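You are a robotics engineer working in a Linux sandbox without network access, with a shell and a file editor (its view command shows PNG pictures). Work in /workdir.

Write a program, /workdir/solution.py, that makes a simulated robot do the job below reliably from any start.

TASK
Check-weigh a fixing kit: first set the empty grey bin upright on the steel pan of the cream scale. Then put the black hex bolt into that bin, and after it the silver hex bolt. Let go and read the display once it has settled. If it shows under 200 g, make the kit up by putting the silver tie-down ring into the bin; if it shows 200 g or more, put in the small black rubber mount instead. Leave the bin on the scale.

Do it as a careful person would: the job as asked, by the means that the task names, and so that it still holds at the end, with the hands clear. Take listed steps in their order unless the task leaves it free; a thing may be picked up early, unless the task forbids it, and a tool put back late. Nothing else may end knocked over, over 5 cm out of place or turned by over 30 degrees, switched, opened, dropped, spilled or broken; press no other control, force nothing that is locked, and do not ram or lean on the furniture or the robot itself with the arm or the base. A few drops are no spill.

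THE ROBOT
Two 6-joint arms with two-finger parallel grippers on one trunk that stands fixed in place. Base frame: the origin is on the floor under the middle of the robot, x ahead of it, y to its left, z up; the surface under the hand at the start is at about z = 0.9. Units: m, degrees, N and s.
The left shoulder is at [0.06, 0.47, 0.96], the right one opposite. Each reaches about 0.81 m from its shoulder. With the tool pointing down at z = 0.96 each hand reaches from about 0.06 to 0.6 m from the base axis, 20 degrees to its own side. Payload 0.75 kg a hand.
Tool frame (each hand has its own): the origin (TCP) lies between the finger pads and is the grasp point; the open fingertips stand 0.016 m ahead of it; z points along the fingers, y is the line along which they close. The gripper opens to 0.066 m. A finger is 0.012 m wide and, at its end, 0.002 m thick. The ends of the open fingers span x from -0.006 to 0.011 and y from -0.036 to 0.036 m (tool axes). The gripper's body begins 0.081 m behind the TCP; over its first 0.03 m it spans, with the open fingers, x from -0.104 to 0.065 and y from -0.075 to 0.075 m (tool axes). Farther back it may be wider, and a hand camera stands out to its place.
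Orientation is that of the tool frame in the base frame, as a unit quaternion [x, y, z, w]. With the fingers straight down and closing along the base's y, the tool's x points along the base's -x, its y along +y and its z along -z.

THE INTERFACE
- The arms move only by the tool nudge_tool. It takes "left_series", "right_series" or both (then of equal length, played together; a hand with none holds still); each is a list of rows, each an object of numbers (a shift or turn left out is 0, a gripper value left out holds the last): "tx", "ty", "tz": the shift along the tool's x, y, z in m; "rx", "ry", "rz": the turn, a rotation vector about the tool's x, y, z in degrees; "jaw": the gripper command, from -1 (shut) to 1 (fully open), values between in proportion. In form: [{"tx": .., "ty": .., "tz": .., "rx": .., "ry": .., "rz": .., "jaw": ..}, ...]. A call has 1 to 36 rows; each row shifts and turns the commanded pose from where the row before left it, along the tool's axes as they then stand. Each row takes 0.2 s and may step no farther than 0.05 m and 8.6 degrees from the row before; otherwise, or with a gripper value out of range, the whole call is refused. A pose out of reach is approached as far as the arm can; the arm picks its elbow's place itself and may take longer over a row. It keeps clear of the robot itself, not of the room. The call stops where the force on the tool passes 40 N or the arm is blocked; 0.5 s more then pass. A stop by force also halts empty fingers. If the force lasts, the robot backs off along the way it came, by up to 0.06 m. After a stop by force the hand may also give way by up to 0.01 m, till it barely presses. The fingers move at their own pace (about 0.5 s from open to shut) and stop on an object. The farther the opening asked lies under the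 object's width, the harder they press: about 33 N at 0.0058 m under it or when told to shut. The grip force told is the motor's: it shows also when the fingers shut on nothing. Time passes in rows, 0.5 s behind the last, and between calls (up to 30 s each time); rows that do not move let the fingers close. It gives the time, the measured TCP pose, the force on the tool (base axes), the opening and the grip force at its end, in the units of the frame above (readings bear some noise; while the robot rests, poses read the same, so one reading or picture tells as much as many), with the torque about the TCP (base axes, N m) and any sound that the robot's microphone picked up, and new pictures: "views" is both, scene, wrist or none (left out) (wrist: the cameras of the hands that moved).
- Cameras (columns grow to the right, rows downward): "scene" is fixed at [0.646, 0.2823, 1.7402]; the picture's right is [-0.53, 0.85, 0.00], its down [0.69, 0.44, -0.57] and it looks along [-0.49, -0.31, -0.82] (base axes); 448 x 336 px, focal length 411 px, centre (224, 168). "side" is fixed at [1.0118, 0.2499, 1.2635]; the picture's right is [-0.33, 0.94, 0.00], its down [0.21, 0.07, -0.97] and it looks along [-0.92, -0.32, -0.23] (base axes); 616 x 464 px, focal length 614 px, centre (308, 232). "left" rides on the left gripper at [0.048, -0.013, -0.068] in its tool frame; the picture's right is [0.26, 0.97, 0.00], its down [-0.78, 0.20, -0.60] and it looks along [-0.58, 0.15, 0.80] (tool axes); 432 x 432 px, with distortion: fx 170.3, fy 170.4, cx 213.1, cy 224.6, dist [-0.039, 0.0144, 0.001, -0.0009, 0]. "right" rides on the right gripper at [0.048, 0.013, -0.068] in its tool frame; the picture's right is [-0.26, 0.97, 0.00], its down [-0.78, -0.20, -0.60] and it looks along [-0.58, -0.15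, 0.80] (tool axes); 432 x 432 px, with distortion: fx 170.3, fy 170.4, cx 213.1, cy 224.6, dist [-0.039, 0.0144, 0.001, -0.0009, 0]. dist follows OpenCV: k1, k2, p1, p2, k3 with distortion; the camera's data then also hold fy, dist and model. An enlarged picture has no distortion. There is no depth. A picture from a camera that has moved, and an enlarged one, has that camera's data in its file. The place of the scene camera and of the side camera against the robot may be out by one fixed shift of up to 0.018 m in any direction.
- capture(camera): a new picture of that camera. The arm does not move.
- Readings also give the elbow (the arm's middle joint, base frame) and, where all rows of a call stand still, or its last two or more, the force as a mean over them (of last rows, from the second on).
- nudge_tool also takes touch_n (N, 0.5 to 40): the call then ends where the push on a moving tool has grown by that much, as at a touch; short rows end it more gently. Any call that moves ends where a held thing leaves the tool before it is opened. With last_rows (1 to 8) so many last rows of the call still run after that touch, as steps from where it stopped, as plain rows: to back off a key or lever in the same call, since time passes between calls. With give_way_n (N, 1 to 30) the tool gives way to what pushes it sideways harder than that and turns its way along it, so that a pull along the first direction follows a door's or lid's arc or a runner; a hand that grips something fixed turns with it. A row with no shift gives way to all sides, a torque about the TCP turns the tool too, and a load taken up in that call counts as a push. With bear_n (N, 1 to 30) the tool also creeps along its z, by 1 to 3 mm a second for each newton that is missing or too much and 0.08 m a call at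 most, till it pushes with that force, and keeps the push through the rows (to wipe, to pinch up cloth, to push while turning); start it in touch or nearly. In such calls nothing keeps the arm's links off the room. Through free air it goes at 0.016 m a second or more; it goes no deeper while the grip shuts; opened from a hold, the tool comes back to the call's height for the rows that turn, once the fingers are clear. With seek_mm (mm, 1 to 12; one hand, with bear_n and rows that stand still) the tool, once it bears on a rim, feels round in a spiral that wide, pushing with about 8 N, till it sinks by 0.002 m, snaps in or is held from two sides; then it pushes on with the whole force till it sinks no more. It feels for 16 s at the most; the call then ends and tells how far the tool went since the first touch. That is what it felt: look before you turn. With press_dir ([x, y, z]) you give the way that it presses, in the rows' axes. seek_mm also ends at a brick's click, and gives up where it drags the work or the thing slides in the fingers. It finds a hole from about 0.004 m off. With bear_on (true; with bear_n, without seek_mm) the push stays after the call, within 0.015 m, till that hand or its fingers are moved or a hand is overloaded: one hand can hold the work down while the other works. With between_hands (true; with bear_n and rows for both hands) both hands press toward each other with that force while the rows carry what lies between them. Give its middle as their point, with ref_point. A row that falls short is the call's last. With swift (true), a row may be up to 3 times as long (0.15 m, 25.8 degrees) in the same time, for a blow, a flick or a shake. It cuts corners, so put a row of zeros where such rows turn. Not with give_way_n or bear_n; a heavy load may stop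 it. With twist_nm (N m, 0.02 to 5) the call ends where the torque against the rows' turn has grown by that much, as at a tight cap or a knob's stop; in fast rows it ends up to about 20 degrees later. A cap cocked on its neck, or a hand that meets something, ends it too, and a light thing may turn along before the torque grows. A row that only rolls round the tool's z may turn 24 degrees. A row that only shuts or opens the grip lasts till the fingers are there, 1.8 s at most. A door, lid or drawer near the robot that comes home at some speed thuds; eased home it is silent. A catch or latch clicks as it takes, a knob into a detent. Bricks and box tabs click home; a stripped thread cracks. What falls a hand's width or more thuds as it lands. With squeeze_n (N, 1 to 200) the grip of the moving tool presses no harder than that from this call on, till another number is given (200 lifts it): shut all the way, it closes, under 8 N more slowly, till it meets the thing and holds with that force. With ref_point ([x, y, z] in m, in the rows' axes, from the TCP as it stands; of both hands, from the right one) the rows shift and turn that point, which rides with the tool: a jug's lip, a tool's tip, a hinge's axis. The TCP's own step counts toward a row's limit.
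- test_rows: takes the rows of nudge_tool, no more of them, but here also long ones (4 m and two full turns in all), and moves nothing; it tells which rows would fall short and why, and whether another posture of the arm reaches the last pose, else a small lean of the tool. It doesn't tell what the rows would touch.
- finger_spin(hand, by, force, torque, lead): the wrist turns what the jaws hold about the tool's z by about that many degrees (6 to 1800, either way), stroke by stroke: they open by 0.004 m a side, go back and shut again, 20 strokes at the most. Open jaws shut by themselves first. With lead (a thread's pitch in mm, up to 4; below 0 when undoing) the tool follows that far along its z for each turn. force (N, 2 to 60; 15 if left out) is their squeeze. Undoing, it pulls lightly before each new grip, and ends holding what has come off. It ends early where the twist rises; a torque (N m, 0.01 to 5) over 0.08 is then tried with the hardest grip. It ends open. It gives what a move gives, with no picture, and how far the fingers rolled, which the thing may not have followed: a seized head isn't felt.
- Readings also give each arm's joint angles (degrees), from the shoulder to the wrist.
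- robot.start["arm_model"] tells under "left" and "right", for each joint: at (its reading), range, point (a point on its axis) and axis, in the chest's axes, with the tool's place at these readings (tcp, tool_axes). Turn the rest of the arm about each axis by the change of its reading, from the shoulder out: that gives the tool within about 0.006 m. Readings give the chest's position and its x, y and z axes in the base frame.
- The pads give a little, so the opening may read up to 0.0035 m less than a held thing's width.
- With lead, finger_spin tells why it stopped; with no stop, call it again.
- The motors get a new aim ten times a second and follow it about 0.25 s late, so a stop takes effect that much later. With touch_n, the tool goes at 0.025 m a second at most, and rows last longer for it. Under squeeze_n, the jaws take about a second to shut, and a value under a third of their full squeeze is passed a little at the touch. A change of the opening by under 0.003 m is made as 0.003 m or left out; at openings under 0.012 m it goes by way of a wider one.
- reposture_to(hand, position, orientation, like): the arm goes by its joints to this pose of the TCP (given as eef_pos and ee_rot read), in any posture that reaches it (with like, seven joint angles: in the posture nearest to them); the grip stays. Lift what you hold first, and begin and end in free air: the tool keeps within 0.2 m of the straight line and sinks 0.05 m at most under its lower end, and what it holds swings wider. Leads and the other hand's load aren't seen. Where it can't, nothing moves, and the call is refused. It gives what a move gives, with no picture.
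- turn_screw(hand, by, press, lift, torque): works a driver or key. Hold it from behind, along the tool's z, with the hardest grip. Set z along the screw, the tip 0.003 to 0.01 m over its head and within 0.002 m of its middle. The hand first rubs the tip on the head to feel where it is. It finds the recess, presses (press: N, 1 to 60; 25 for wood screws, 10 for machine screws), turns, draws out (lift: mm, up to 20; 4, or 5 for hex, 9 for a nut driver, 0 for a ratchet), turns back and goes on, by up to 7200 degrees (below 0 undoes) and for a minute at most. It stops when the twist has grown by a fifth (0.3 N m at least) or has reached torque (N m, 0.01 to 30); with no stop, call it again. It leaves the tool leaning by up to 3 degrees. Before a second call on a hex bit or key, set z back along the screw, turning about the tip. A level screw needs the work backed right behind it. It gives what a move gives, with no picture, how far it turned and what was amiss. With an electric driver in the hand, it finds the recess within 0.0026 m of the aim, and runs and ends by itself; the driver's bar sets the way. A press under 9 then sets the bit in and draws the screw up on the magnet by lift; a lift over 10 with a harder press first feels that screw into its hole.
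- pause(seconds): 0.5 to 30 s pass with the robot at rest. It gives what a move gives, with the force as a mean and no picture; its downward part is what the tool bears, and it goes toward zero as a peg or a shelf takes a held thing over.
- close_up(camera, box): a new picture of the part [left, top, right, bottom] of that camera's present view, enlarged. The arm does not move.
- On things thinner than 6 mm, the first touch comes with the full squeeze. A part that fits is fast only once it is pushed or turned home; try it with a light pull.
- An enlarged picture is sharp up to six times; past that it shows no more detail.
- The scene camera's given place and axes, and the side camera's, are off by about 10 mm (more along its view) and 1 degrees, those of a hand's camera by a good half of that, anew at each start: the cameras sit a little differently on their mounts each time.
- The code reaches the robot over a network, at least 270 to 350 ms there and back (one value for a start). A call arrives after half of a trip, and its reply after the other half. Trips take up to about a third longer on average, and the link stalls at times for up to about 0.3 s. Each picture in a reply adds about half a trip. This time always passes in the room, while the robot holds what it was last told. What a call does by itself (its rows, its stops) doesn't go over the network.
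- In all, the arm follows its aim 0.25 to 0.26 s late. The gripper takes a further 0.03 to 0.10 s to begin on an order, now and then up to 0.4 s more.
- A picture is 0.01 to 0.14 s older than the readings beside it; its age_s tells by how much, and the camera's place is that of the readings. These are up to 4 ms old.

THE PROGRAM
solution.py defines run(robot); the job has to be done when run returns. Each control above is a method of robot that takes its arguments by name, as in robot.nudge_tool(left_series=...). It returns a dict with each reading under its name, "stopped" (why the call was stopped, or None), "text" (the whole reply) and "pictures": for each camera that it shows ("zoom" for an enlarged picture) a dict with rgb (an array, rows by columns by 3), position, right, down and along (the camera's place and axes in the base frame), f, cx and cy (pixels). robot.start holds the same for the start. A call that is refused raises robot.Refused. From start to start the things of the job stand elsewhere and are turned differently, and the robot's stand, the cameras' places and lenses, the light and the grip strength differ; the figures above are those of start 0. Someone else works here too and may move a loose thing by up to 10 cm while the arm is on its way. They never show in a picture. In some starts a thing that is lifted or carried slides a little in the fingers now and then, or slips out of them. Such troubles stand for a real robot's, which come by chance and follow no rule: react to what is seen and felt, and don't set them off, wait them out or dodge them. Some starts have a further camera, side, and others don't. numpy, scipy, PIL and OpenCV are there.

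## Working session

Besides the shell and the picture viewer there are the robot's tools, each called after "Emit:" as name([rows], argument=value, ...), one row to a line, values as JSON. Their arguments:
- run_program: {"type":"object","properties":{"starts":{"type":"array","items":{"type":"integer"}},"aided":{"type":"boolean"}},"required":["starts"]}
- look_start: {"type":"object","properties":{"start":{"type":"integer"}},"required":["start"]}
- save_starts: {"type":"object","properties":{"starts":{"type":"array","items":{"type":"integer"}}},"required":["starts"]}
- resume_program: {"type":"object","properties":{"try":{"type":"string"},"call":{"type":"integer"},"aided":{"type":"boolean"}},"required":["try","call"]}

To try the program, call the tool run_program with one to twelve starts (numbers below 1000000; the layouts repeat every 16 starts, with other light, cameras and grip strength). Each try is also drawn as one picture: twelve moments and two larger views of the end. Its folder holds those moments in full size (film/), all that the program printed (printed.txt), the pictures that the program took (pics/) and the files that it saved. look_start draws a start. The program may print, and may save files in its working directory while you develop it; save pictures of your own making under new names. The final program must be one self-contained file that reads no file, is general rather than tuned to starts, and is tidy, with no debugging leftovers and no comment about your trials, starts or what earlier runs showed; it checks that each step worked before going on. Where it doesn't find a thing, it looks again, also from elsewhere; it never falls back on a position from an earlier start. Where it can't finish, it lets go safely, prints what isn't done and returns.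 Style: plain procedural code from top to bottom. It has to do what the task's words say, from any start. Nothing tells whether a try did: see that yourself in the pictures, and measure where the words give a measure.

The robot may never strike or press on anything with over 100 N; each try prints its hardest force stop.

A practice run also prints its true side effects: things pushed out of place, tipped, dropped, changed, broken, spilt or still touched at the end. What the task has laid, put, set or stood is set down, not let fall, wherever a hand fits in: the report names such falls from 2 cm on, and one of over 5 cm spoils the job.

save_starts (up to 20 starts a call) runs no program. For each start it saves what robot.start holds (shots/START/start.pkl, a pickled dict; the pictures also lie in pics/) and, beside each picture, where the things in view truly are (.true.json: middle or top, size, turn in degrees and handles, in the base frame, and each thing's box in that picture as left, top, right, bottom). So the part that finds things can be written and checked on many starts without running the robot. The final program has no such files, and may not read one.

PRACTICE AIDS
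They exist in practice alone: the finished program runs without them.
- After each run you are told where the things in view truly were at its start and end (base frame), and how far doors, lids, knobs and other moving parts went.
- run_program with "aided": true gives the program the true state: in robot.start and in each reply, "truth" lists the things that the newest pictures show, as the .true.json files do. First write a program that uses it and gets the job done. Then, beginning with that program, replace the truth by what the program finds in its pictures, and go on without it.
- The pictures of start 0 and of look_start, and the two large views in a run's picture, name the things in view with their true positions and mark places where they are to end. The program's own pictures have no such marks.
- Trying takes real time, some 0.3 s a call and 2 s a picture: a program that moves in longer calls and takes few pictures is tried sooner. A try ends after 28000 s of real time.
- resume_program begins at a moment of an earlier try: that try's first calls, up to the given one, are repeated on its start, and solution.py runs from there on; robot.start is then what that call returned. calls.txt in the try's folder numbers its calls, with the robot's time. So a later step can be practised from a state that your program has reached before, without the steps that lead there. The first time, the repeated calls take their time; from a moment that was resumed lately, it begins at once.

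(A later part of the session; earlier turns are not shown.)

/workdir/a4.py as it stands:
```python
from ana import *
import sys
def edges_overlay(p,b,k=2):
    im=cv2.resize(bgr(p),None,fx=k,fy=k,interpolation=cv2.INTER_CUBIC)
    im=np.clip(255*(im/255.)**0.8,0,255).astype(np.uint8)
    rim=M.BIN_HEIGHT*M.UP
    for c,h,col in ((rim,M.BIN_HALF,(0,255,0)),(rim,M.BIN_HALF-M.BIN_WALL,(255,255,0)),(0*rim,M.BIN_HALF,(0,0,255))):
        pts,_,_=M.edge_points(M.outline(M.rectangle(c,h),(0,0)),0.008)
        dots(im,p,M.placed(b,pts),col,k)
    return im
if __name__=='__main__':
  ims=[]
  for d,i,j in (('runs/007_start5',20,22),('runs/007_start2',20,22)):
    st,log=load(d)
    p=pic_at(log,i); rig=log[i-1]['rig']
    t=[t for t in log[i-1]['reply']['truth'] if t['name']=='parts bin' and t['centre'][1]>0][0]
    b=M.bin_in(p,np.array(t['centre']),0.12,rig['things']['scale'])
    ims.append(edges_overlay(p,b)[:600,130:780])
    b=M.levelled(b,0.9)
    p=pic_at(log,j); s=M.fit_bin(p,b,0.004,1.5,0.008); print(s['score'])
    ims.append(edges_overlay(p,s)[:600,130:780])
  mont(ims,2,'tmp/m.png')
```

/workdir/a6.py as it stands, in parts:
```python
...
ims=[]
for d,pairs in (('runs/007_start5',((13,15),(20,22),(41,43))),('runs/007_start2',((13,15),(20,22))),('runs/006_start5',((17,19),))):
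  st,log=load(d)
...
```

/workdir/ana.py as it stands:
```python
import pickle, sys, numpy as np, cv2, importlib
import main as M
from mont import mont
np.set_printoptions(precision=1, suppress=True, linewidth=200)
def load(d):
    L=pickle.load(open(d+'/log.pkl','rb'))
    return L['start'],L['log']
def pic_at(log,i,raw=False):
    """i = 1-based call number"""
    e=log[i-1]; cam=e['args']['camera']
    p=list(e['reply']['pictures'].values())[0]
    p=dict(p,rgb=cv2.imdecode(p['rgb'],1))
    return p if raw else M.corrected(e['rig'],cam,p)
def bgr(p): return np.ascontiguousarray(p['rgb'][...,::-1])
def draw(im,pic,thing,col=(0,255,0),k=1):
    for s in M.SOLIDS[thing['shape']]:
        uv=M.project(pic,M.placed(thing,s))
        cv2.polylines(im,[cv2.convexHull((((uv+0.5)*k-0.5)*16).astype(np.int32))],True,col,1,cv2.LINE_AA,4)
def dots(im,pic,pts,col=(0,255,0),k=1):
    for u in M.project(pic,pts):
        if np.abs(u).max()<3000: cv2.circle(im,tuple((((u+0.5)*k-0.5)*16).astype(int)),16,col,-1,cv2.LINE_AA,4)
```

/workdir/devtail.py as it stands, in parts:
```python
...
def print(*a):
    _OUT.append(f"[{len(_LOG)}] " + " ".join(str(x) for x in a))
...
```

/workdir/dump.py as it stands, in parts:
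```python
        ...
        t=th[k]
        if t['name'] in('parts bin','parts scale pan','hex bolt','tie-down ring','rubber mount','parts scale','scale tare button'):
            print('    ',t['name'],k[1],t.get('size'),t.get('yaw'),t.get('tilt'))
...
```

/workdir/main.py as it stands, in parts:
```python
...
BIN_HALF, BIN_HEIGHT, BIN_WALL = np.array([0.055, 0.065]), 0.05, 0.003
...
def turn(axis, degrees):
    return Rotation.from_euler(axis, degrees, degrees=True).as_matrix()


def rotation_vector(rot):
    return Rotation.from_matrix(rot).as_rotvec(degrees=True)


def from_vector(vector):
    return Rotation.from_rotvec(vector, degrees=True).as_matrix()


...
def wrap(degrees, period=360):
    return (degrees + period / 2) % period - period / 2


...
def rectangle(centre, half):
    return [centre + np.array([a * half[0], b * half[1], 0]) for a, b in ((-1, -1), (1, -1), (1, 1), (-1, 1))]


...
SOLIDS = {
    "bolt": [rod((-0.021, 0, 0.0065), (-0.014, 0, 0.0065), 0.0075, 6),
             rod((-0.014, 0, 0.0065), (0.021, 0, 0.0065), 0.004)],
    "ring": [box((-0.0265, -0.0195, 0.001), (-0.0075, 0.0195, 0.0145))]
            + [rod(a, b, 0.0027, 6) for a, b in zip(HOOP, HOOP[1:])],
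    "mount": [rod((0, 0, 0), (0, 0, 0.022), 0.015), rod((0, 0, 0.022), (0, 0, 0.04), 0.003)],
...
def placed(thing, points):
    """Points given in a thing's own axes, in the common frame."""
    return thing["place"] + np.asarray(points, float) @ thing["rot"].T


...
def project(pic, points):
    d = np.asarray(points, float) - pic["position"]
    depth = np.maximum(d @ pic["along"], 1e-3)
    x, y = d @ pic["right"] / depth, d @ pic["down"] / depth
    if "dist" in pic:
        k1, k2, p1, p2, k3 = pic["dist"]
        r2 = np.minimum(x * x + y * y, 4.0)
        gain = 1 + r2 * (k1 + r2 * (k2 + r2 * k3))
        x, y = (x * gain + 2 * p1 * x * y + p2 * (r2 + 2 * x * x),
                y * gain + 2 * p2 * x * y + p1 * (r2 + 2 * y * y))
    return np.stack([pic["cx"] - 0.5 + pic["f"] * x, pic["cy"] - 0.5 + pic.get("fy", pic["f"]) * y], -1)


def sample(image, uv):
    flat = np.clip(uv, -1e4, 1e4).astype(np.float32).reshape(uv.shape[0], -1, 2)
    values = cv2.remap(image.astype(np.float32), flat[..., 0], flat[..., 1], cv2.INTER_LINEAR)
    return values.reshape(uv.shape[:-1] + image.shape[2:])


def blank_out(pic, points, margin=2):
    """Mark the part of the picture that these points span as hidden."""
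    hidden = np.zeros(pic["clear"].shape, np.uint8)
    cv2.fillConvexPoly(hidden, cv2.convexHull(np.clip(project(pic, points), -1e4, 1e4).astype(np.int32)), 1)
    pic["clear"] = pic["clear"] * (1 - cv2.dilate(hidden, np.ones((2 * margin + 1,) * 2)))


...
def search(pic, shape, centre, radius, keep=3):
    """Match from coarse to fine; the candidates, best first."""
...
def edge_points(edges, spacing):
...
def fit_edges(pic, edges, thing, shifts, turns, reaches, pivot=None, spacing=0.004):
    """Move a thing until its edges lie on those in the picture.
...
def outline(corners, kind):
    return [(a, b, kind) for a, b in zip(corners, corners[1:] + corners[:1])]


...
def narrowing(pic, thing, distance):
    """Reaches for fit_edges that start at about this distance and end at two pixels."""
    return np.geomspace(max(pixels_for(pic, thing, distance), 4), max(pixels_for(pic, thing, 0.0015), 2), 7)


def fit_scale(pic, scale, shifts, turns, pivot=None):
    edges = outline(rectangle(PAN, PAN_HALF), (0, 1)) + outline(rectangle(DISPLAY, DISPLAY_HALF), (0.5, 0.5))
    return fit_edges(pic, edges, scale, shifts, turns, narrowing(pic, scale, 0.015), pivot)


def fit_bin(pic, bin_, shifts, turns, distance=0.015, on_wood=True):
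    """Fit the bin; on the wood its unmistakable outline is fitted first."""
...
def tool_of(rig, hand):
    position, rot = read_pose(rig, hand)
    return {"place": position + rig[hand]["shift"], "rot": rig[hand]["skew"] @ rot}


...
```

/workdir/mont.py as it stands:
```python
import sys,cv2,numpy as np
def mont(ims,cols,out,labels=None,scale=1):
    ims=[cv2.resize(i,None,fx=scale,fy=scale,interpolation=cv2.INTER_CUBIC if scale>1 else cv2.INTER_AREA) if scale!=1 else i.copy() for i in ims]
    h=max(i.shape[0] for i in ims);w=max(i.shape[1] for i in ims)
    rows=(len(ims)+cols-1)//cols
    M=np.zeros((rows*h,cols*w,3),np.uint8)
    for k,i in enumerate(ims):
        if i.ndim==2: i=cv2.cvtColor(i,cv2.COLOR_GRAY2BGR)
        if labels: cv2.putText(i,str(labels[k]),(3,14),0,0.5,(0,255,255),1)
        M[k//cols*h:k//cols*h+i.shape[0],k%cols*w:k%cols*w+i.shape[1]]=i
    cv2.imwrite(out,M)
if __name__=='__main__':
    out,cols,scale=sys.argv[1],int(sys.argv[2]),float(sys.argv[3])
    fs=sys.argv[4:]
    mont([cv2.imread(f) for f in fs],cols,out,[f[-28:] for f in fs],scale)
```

View /workdir/tmp/m.png

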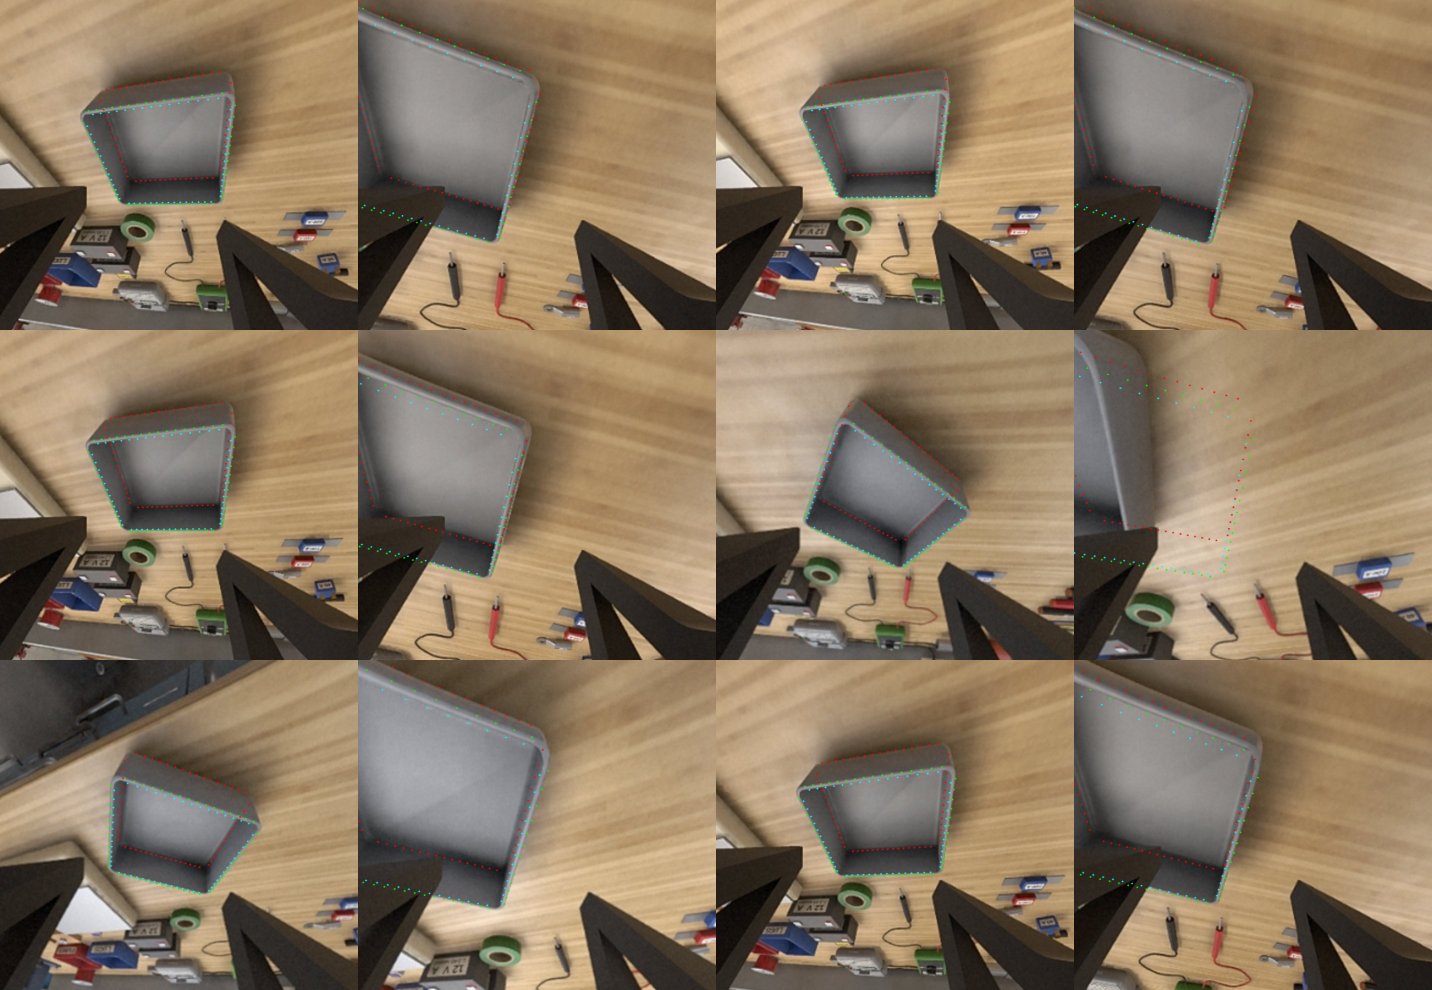

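```bash
cd /workdir && cat > a7.py <<'EOF'
from ana import *
ims=[]
for d,i,h,mount in (('runs/007_start5',9,'left',(-5.6,5.7,-2.3)),('runs/006_start5',11,'left',(-5.6,5.7,-2.3)),('runs/006_start5',13,'left',(-5.6,5.7,-2.3))):
    st,log=load(d)
    rig=log[i-1]['rig']; rig[h]['mount']=np.array(mount)/1000
    pic=pic_at(log,i); scale=rig['things']['scale']; tool=M.tool_of(rig,h)
    rough=M.search(pic,'scale',scale['place'],0.08,1)[0]
    ray = rough["place"] - pic["position"]; print(ray*1000)
    res=[]
    for tip in (M.from_vector([x, y, 0]) for x in (0, -5, 5) for y in (0, -5, 5)):
        guess = dict(rough, place=pic["position"] + ray * ray[2] / (ray @ tip[:, 2]), rot=tip @ rough["rot"])
        seen = M.fit_scale(pic, guess, np.array([0.03, 0.03, 0.008]), 5.0, tool["place"])
        sw=scale['rot']@seen['rot'].T
        print(round(seen['score'],2),M.rotation_vector(sw),(scale['place']+sw@(tool['place']-seen['place'])-tool['place'])*1000)
        res.append(seen)
    seen=max(res,key=lambda s:s['score'])
    k=4
    im=cv2.resize(bgr(pic),None,fx=k,fy=k,interpolation=cv2.INTER_CUBIC)
    pts,_,_=M.edge_points(M.outline(M.rectangle(M.PAN,M.PAN_HALF),(0,0))+M.outline(M.rectangle(M.DISPLAY,M.DISPLAY_HALF),(0,0)),0.008)
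    dots(im,pic,M.placed(seen,pts),(0,0,255),k)
    ims.append(im[:850,520:1420])
mont(ims[:2],2,'tmp/m.png',scale=0.8)
EOF
python3 a7.py
```

```text
[ 113.   -72.6 -265.1]
0.5 [ 1.4 -3.   7.4] [-48.6 -48.2 -10.4]
0.94 [-1.8  4.2  2.6] [-12.9 -31.8  -7.5]
0.5 [-4.  -6.8  1.9] [-66.  -20.8 -18.3]
0.52 [-4.3 -6.1  1.7] [-55.6 -24.7 -22.9]
0.94 [-1.8  4.2  2.7] [-12.9 -31.9  -7.6]
0.54 [-4.  -4.4  2.1] [-53.4 -20.7 -15.5]
0.53 [-4.  -4.2  2. ] [-53.1 -20.7 -14.8]
1.0 [-4.2  5.2  2.3] [-10.4 -19.4  -5.1]
0.46 [0.1 0.1 5.8] [-51.5 -28.6  11.1]
[ 169.8  -31.8 -245.8]
0.5 [-10.2   1.7 -90.2] [ 70.8  88.6 -27.8]
0.43 [  2.1   2.4 -88.2] [ 47.2  51.4 -11.6]
0.49 [ -6.8   3.2 -89.8] [60.1 98.3  9.1]
0.51 [-10.4   1.7 -90.3] [ 71.2  88.6 -28.5]
0.43 [  5.    0.2 -88. ] [ 36.7  49.3 -10.2]
0.49 [ -7.1   2.8 -89.8] [60.5 98.6  6.9]
0.51 [-10.3   1.7 -90.3] [ 70.9  88.6 -28.1]
0.42 [  2.1   2.4 -88.3] [ 47.3  51.3 -11.4]
0.49 [ -6.4   3.5 -89.7] [59.7 98.1 11.4]
[  60.  -102.4 -278. ]
1.0 [-3.8  4.5  2.1] [-12.1 -20.6  -1.7]
1.0 [-3.8  4.5  2.1] [-11.9 -20.6  -1.7]
1.0 [-3.8  4.5  2.1] [-12.1 -20.6  -1.7]
0.83 [0.6 3.8 2.2] [-14.  -43.2  -1.9]
0.83 [0.6 3.8 2.3] [-13.9 -43.1  -2. ]
0.84 [0.6 3.7 2.3] [-14.2 -43.3  -2. ]
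1.0 [-3.8  4.5  2.1] [-11.9 -20.6  -1.7]
1.0 [-3.8  4.5  2.1] [-11.9 -20.5  -1.8]
1.0 [-3.8  4.5  2.1] [-11.9 -20.6  -1.7]
```

View /workdir/tmp/m.png

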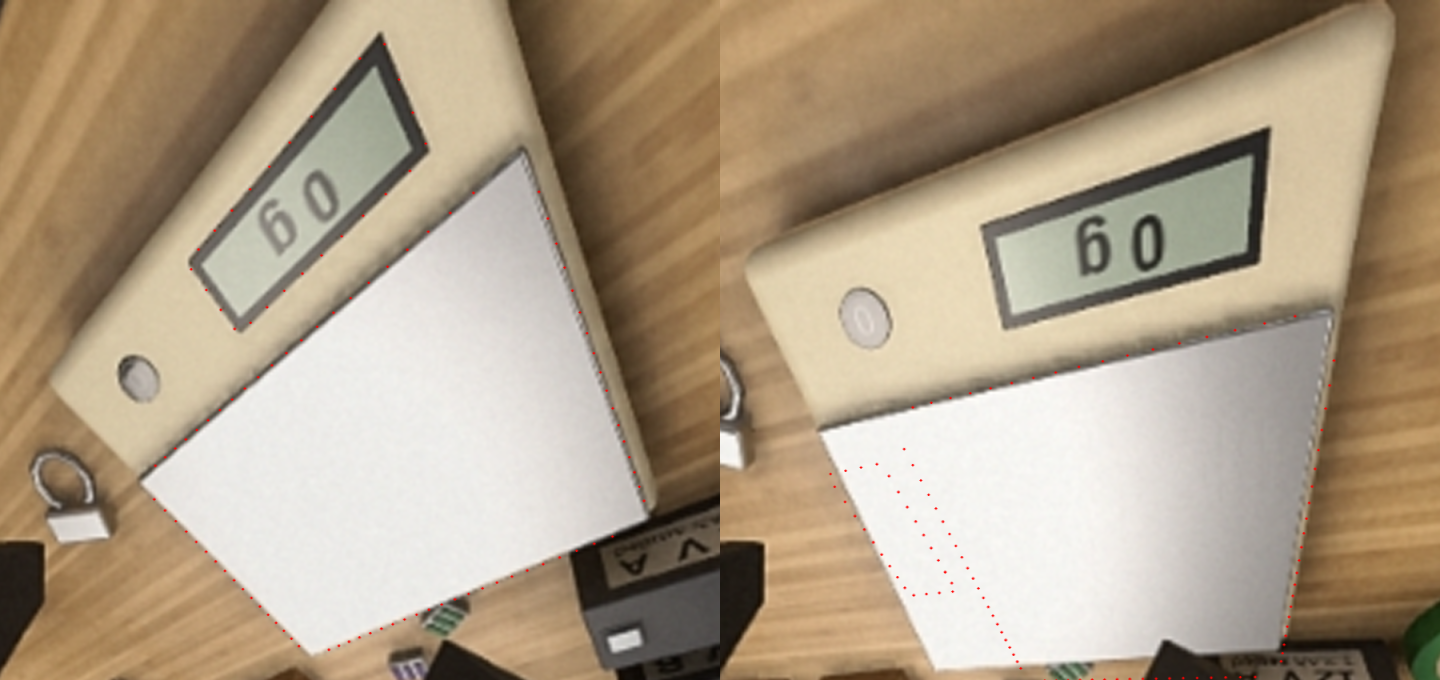

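```bash
cd /workdir && cat > a8.py <<'EOF'
from ana import *
import glob
def display_zooms(d):
    st,log=load(d)
    for i,e in enumerate(log,1):
        if e['call']=='close_up' and e['args']['camera']!='scene':
            yield i,e['rig'],pic_at(log,i)
if __name__=='__main__':
  ims=[];lab=[]
  for d in ('runs/006_start5','runs/007_start2'):
    for i,rig,pic in display_zooms(d):
        scale=rig['things']['scale']
        disp=dict(scale,place=M.placed(scale,M.DISPLAY))
        edges=M.outline(M.rectangle(np.zeros(3),M.DISPLAY_HALF),(1,0))+M.outline(M.rectangle(np.zeros(3),M.DISPLAY_HALF-0.0027),(-1,0))
        s=M.fit_edges(pic,edges,disp,0.01,2.0,M.narrowing(pic,disp,0.012),spacing=0.002)
        print(d,i,s['score'],s['seen'],(s['place']-disp['place'])*1000,M.rotation_vector(s['rot']))
        v,u=np.mgrid[-64:64,-176:176]*0.00025
        pts=np.stack([-v,-u,0*u],-1)
        im=M.sample(pic['rgb'],M.project(pic,M.placed(s,pts))).astype(np.uint8)[...,::-1]
        ims.append(np.ascontiguousarray(im));lab.append(i)
  mont(ims,3,'tmp/m.png',lab,1.2)
EOF
python3 a8.py; find / -name "*.ttf" -o -name "*.otf" 2>/dev/null | head; python3 -c "
import PIL; print(PIL.__version__); import cv2; print(cv2.__version__)"
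```

```text
runs/006_start5 41 0.765625 1.0 [-0.2 -0.3  1.6] [-1.2  0.7  0.8]
runs/006_start5 67 0.765625 1.0 [ 0.6 -0.   1.3] [-1.   0.6  0.9]
runs/007_start2 49 0.765625 1.0 [-2.7 -0.2  3.8] [-0.5 -0.  -0.6]
runs/007_start2 86 0.765625 1.0 [-1.9  0.3  2.8] [-0.4 -0.  -0.5]
runs/007_start2 121 0.765625 1.0 [-1.9  0.6  2.8] [-0.4 -0.1 -0.5]
runs/007_start2 155 0.765625 1.0 [-1.8  0.4  2.9] [-0.4  0.  -0.5]
runs/007_start2 190 0.765625 1.0 [-2.8 -0.1  3.5] [-0.4 -0.1 -0.4]
12.3.0
4.12.0
```

View /workdir/tmp/m.png

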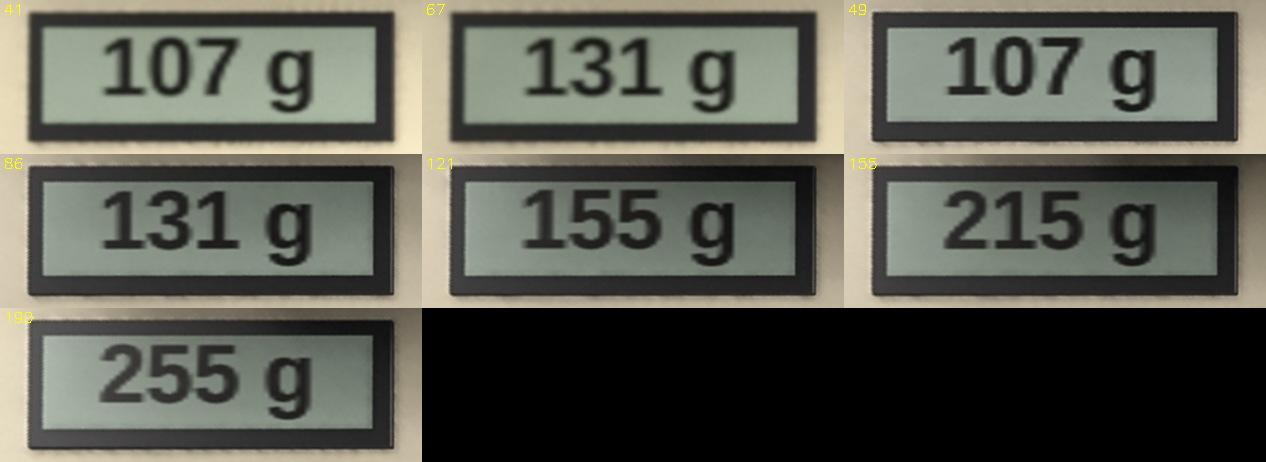

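```bash
cd /workdir && cat > a9.py <<'EOF'
from a4 import *
ims=[];lab=[]
for d in sys.argv[1:]:
    st,log=load(d)
    for i,e in enumerate(log,1):
        if e['call']=='capture' and e['args']['camera']=='right' and 'bin' in e['rig']['things']:
            rig=e['rig']; tool=M.tool_of(rig,'right'); scale=rig['things']['scale']
            if np.linalg.norm((tool['place']-scale['place'])[:2])>0.13 or tool['place'][2]<1.0: continue
            p=pic_at(log,i)
            t=[t for t in e['reply']['truth'] if t['name']=='parts bin' and abs(t['centre'][1])<0.12][0]
            pan=[t for t in st['truth'] if t['name']=='parts scale pan'][0]
            rel=np.array(t['centre'])-[0,0,0.025]-np.array(pan.get('top',pan.get('centre')))
            g=dict(scale,shape='bin',place=M.placed(scale,M.PAN+rel+[0.005,-0.005,0]))
            s=M.fit_bin(p,g,np.array([0.008,0.008,0.004]),np.array([1.5,1.5,4]),0.012,False)
            print(d,i,round(s['score'],2),round(s['seen'],2),(s['place']-M.placed(scale,M.PAN+rel))*1000,M.rotation_vector(s['rot']@scale['rot'].T),t['yaw'],rel*1000)
            ims.append(edges_overlay(p,s)[:600,30:780]);lab.append(i)
mont(ims[:12],4,'tmp/m.png',lab,scale=0.5)
EOF
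python3 a9.py runs/006_start5 runs/007_start2
```

```text
runs/006_start5 40 0.7 0.82 [-3.9 -3.9  2.4] [0.8 3.6 3.5] -178.0 [ 1. -6.  0.]
runs/006_start5 56 0.63 0.66 [ 7.   1.7 -1.3] [ 0.6 -2.8  2.4] -178.0 [ 1. -6.  0.]
runs/006_start5 66 0.69 0.83 [-2.2 -2.9  1.4] [-0.4  3.4  2.7] -178.0 [ 1. -6.  0.]
runs/007_start2 48 0.76 0.85 [-7.5 -8.3  5.7] [2.8 2.9 0.7] 1.0 [ -4. -12.   0.]
runs/007_start2 68 0.7 0.78 [ 2.  -7.4 -2.5] [1.3 0.3 1.2] 1.0 [ -4. -12.   0.]
runs/007_start2 85 0.8 0.82 [-0.1 -0.9  0.2] [1.4 1.3 1.6] 2.0 [-16. -23.   0.]
runs/007_start2 105 0.75 0.76 [ 1.3 -3.   0.2] [3.  1.  1.8] 2.0 [-16. -23.   0.]
runs/007_start2 120 0.88 0.84 [ 5.1  4.3 -3.3] [ 1.1  0.1 -0.5] -1.0 [-25. -28.   0.]
runs/007_start2 140 0.5 0.82 [ 1.6 -3.4  5.7] [ 1.4 -0.7  0. ] -1.0 [-25. -28.   0.]
runs/007_start2 154 0.91 0.84 [ 6.   3.5 -4.2] [ 0.4 -0.1  0. ] 0.0 [-26. -30.   0.]
runs/007_start2 173 0.56 0.83 [ 2.2 -1.3  4.1] [ 0.9 -0.5  0.6] 0.0 [-26. -30.   0.]
runs/007_start2 189 0.77 0.83 [ 6.3  4.4 -3.9] [ 3.2 -0.4  3.5] 1.0 [-22. -30.   0.]
```

View /workdir/tmp/m.png

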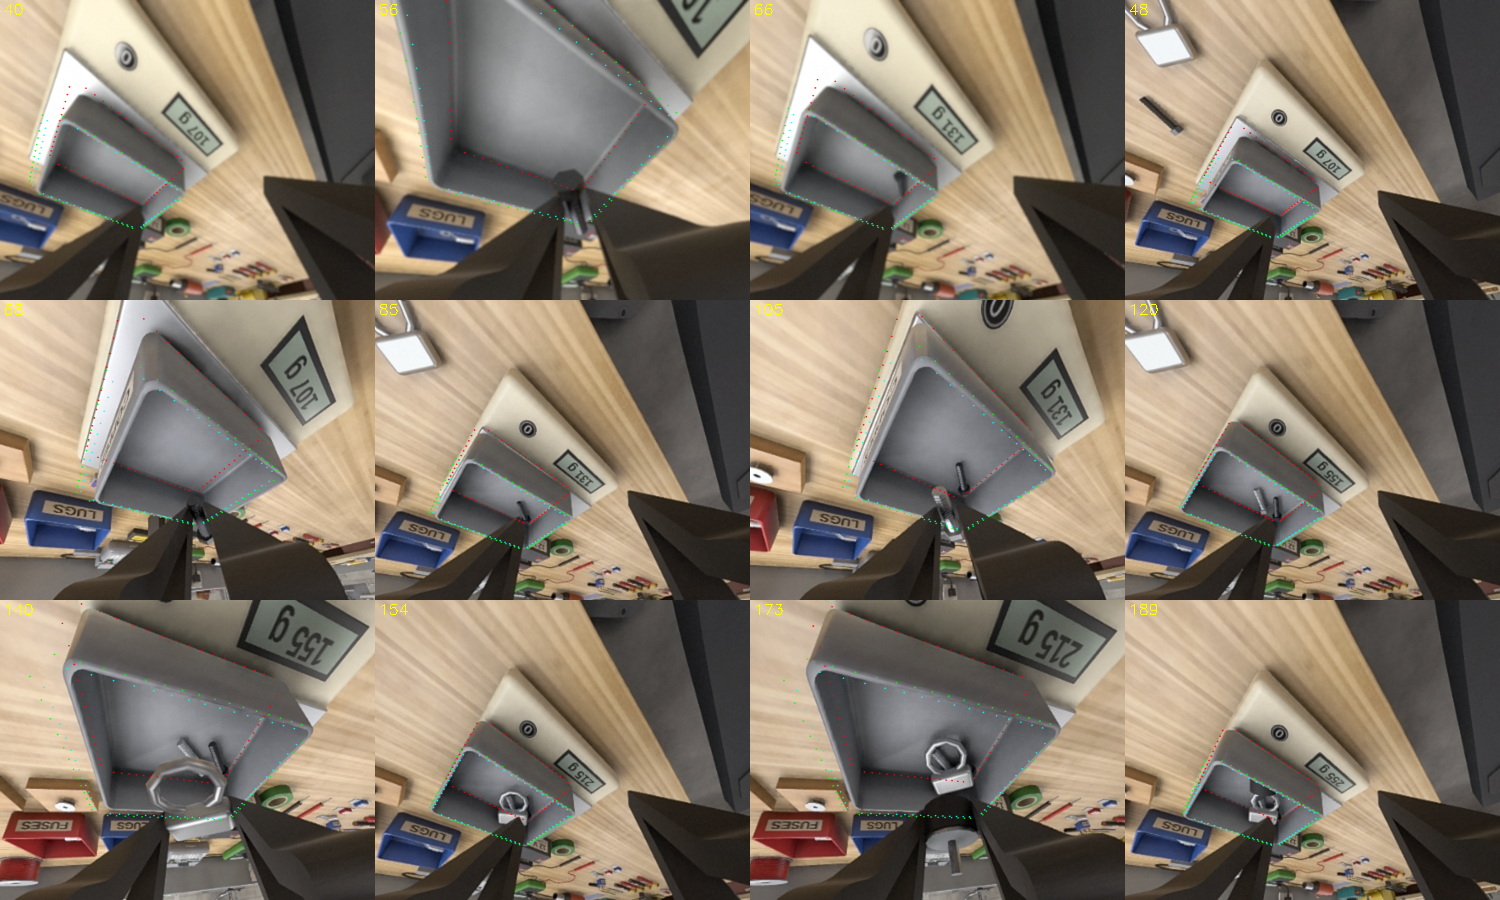

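```bash
cd /workdir && cat > a10.py <<'EOF'
from a4 import *
ims=[];lab=[]
for d,i in (('runs/006_start5',37),('runs/007_start2',45),('runs/006_start5',40),('runs/007_start2',48)):
    st,log=load(d)
    e=log[i-1]; rig=e['rig']; scale=rig['things']['scale']
    p=pic_at(log,i)
    t=[t for t in e['reply']['truth'] if t['name']=='parts bin' and abs(t['centre'][1])<0.12][0]
    pan=[t for t in st['truth'] if t['name']=='parts scale pan'][0]
    rel=np.array(t['centre'])-[0,0,0.025]-np.array(pan.get('top',pan.get('centre')))
    g=dict(scale,shape='bin',place=M.placed(scale,M.PAN+rel),rot=scale['rot']@M.turn('z',t['yaw']))
    q=dict(p); M.blank_out(q,M.placed(g,M.SOLIDS['bin'][0]),4)
    s=M.fit_scale(q,scale,0.005,1.5); print(s['score'],s['seen'],(s['place']-scale['place'])*1000,M.rotation_vector(s['rot']))
    g=dict(scale,shape='bin',place=M.placed(s,M.PAN+rel),rot=s['rot']@M.turn('z',t['yaw']))
    k=2 if e['call']=='close_up' else 5
    im=edges_overlay(p,g,k)
    pts,_,_=M.edge_points(M.outline(M.rectangle(M.PAN,M.PAN_HALF),(0,0))+M.outline(M.rectangle(M.DISPLAY,M.DISPLAY_HALF),(0,0)),0.008)
    dots(im,p,M.placed(s,pts),(255,0,255),k)
    ims.append(im[:650,100:850] if k==2 else im[500:1200,150+300*(i==48):1000+300*(i==48)])
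mont(ims,2,'tmp/m.png',scale=0.9)
EOF
python3 a10.py
```

```text
1.0 0.5436893203883495 [ 0.4 -0.4  0.9] [-0.1 -0.   0.9]
1.0 0.5145631067961165 [ 0.3 -0.   0.5] [-0.1 -0.  -0.3]
1.0 0.6019417475728155 [-0.7 -0.2 -0.5] [-0.6  1.2  0.9]
1.0 0.28640776699029125 [-2.   1.2  2.1] [-0.2  0.3 -0.4]
```

View /workdir/tmp/m.png

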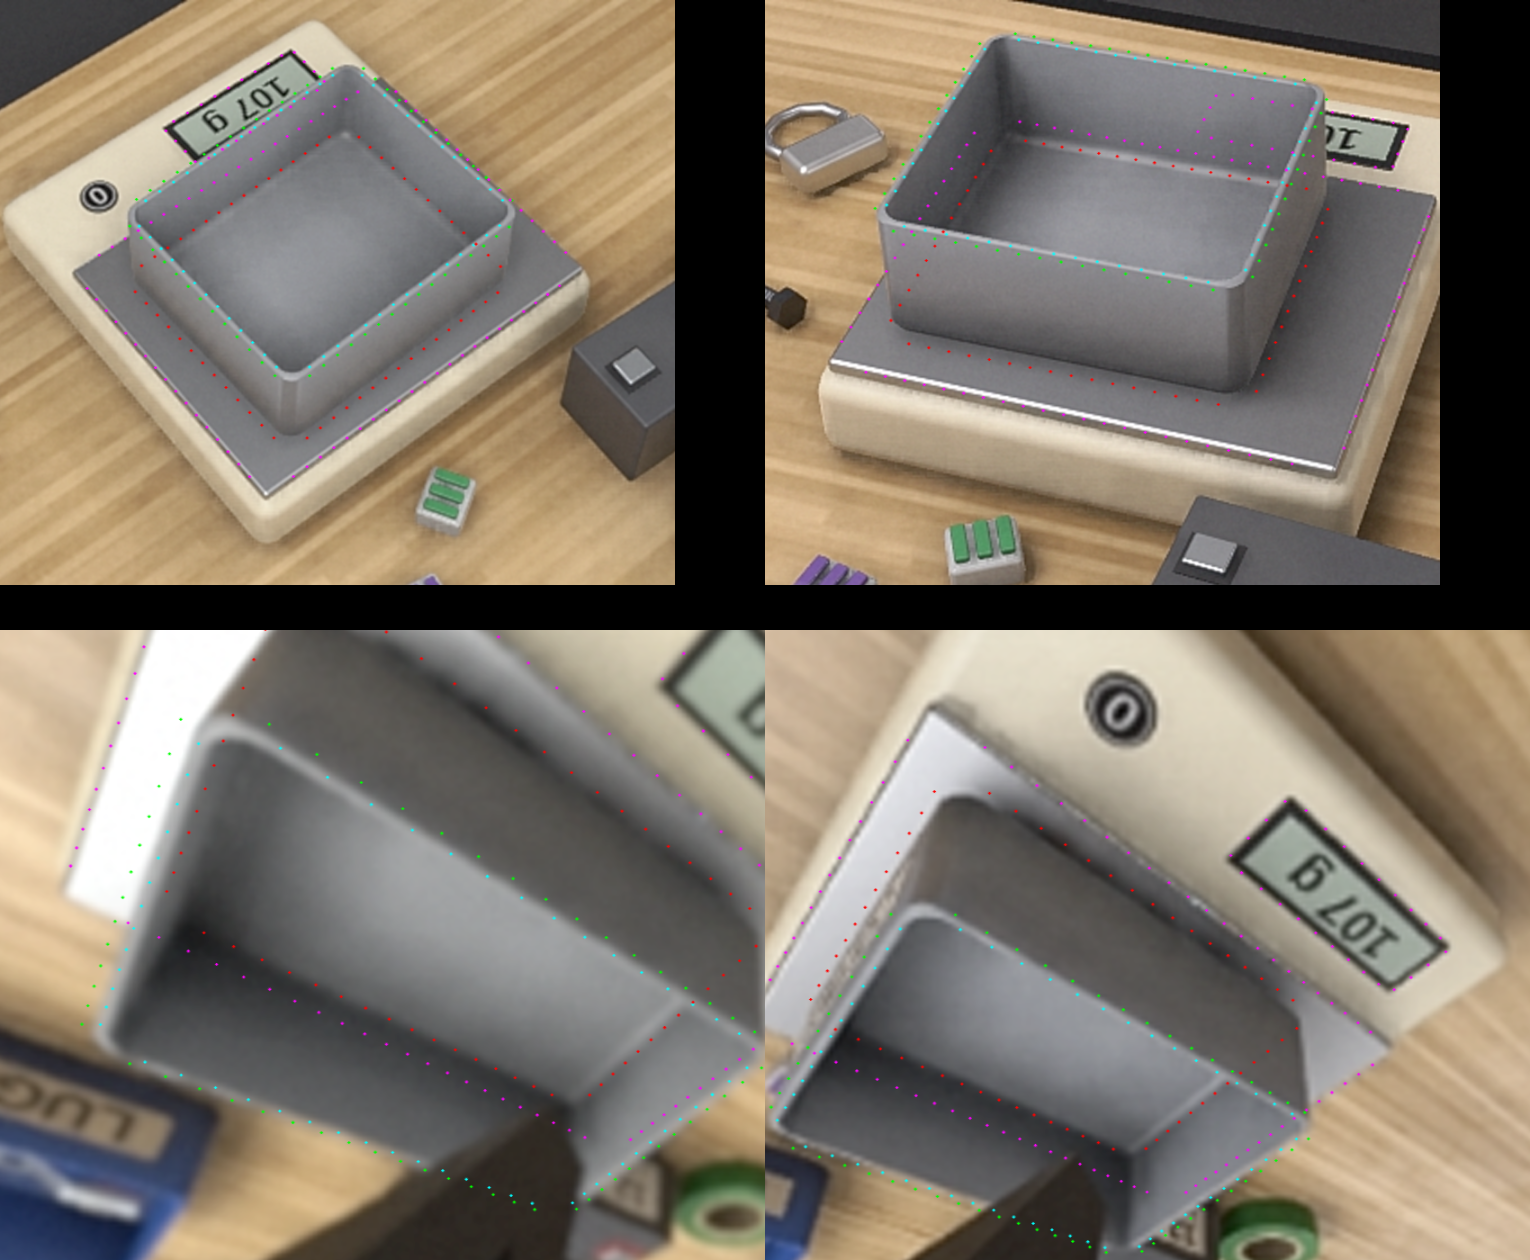

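```bash
cd /workdir && cat > a11.py <<'EOF'
from a4 import *
for d,i in (('runs/006_start5',37),('runs/007_start2',45),('runs/006_start5',40),('runs/007_start2',48)):
    st,log=load(d)
    e=log[i-1]; rig=e['rig']; scale=rig['things']['scale']
    p=pic_at(log,i)
    t=[t for t in e['reply']['truth'] if t['name']=='parts bin' and abs(t['centre'][1])<0.12][0]
    pan=[t for t in st['truth'] if t['name']=='parts scale pan'][0]
    rel=np.array(t['centre'])-[0,0,0.025]-np.array(pan.get('top',pan.get('centre')))
    g=dict(scale,shape='bin',place=M.placed(scale,M.PAN+rel),rot=scale['rot']@M.turn('z',t['yaw']))
    q=dict(p); M.blank_out(q,M.placed(g,M.SOLIDS['bin'][0]),4)
    s=M.fit_scale(q,scale,0.005,1.5)
    g=dict(scale,shape='bin',place=M.placed(s,M.PAN+rel),rot=s['rot']@M.turn('z',M.wrap(t['yaw'],180)))
    eye=(p['position']-g['place'])@g['rot']
    print(d,i,'eye',eye*1000)
    L=p['rgb'].astype(np.float32).mean(2)
    for z in (0.05,0):
      for ax in (0,1):
        for sg in (-1,1):
            facing=sg*eye[ax]>M.BIN_HALF[ax]
            if z==0 and not facing: continue
            r=np.arange(-0.010,0.004,0.00025)+M.BIN_HALF[ax]
            pts=np.zeros((len(r),40,3)); pts[...,ax]=sg*r[:,None]; pts[...,1-ax]=np.linspace(-0.04,0.04,40); pts[...,2]=z
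            v=np.median(M.sample(L,M.project(p,M.placed(g,pts))),1); gr=np.gradient(v)
            pk=[k for k in range(1,len(r)-1) if abs(gr[k])>=max(abs(gr[k-1]),abs(gr[k+1])) and abs(gr[k])>1.2]
            print('  z',z,'xy'[ax],sg,'facing' if facing else '      ',[(round(r[k]*1000,1).item(),round(gr[k].item())) for k in pk])
EOF
python3 a11.py
```

```text
runs/006_start5 37 eye [ 347.4 -329.2  736.5]
  z 0.05 x -1        [(51.5, 6), (53.8, -12), (55.3, 15)]
  z 0.05 x 1 facing [(51.3, 11), (53.5, -6)]
  z 0.05 y -1 facing [(61.8, 11), (63.8, -5)]
  z 0.05 y 1        [(61.5, 5), (63.8, -10), (66.3, 6), (67.5, 2)]
  z 0 x 1 facing [(52.3, 2)]
  z 0 y -1 facing [(55.5, -1), (57.5, -2), (58.8, -2), (62.0, 3)]
runs/007_start2 45 eye [583.4 235.3 569.3]
  z 0.05 x -1        [(51.8, 9), (53.3, -6), (55.3, 4), (56.0, 3)]
  z 0.05 x 1 facing [(51.3, 8), (52.8, -10)]
  z 0.05 y -1        [(61.8, 11)]
  z 0.05 y 1 facing [(59.3, -2), (61.0, 12), (63.5, -12)]
  z 0 x 1 facing [(46.0, -1), (46.8, -1), (48.5, -3), (49.8, 8), (53.8, 1), (54.5, 2)]
  z 0 y 1 facing [(62.3, -6)]
runs/006_start5 40 eye [-157.6  -42.9  191.1]
  z 0.05 x -1 facing [(53.0, -5), (55.8, -1)]
  z 0.05 x 1        [(48.0, 1), (49.5, 2), (50.0, 2), (51.5, 1), (54.3, -2), (55.0, -2)]
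  z 0.05 y -1        [(56.8, 5), (60.5, 10), (63.0, 14)]
  z 0.05 y 1        [(59.5, 1), (60.8, 2), (63.8, -3), (64.8, -3), (65.5, -4), (66.8, -1)]
  z 0 x -1 facing [(54.3, 2), (55.5, 2), (56.3, 2), (57.0, 2), (57.8, 2)]
runs/007_start2 48 eye [-177.6  -84.   199.8]
  z 0.05 x -1 facing [(54.3, -6)]
  z 0.05 x 1        [(47.5, 3), (48.0, 3), (49.2, 3), (51.0, -3), (51.5, -3)]
  z 0.05 y -1 facing [(58.8, -2), (59.5, -1), (61.5, 16), (63.8, -6), (65.5, 3), (67.3, 2), (68.5, 7)]
  z 0.05 y 1        [(58.0, 2), (58.8, 2), (62.0, -5), (63.3, -4), (64.8, -2), (66.0, 3), (66.8, -1)]
  z 0 x -1 facing [(51.8, -2), (54.8, 1), (56.0, 2), (57.3, 2)]
  z 0 y -1 facing [(56.5, -5), (59.0, 3), (59.8, 2), (63.5, 11)]
```

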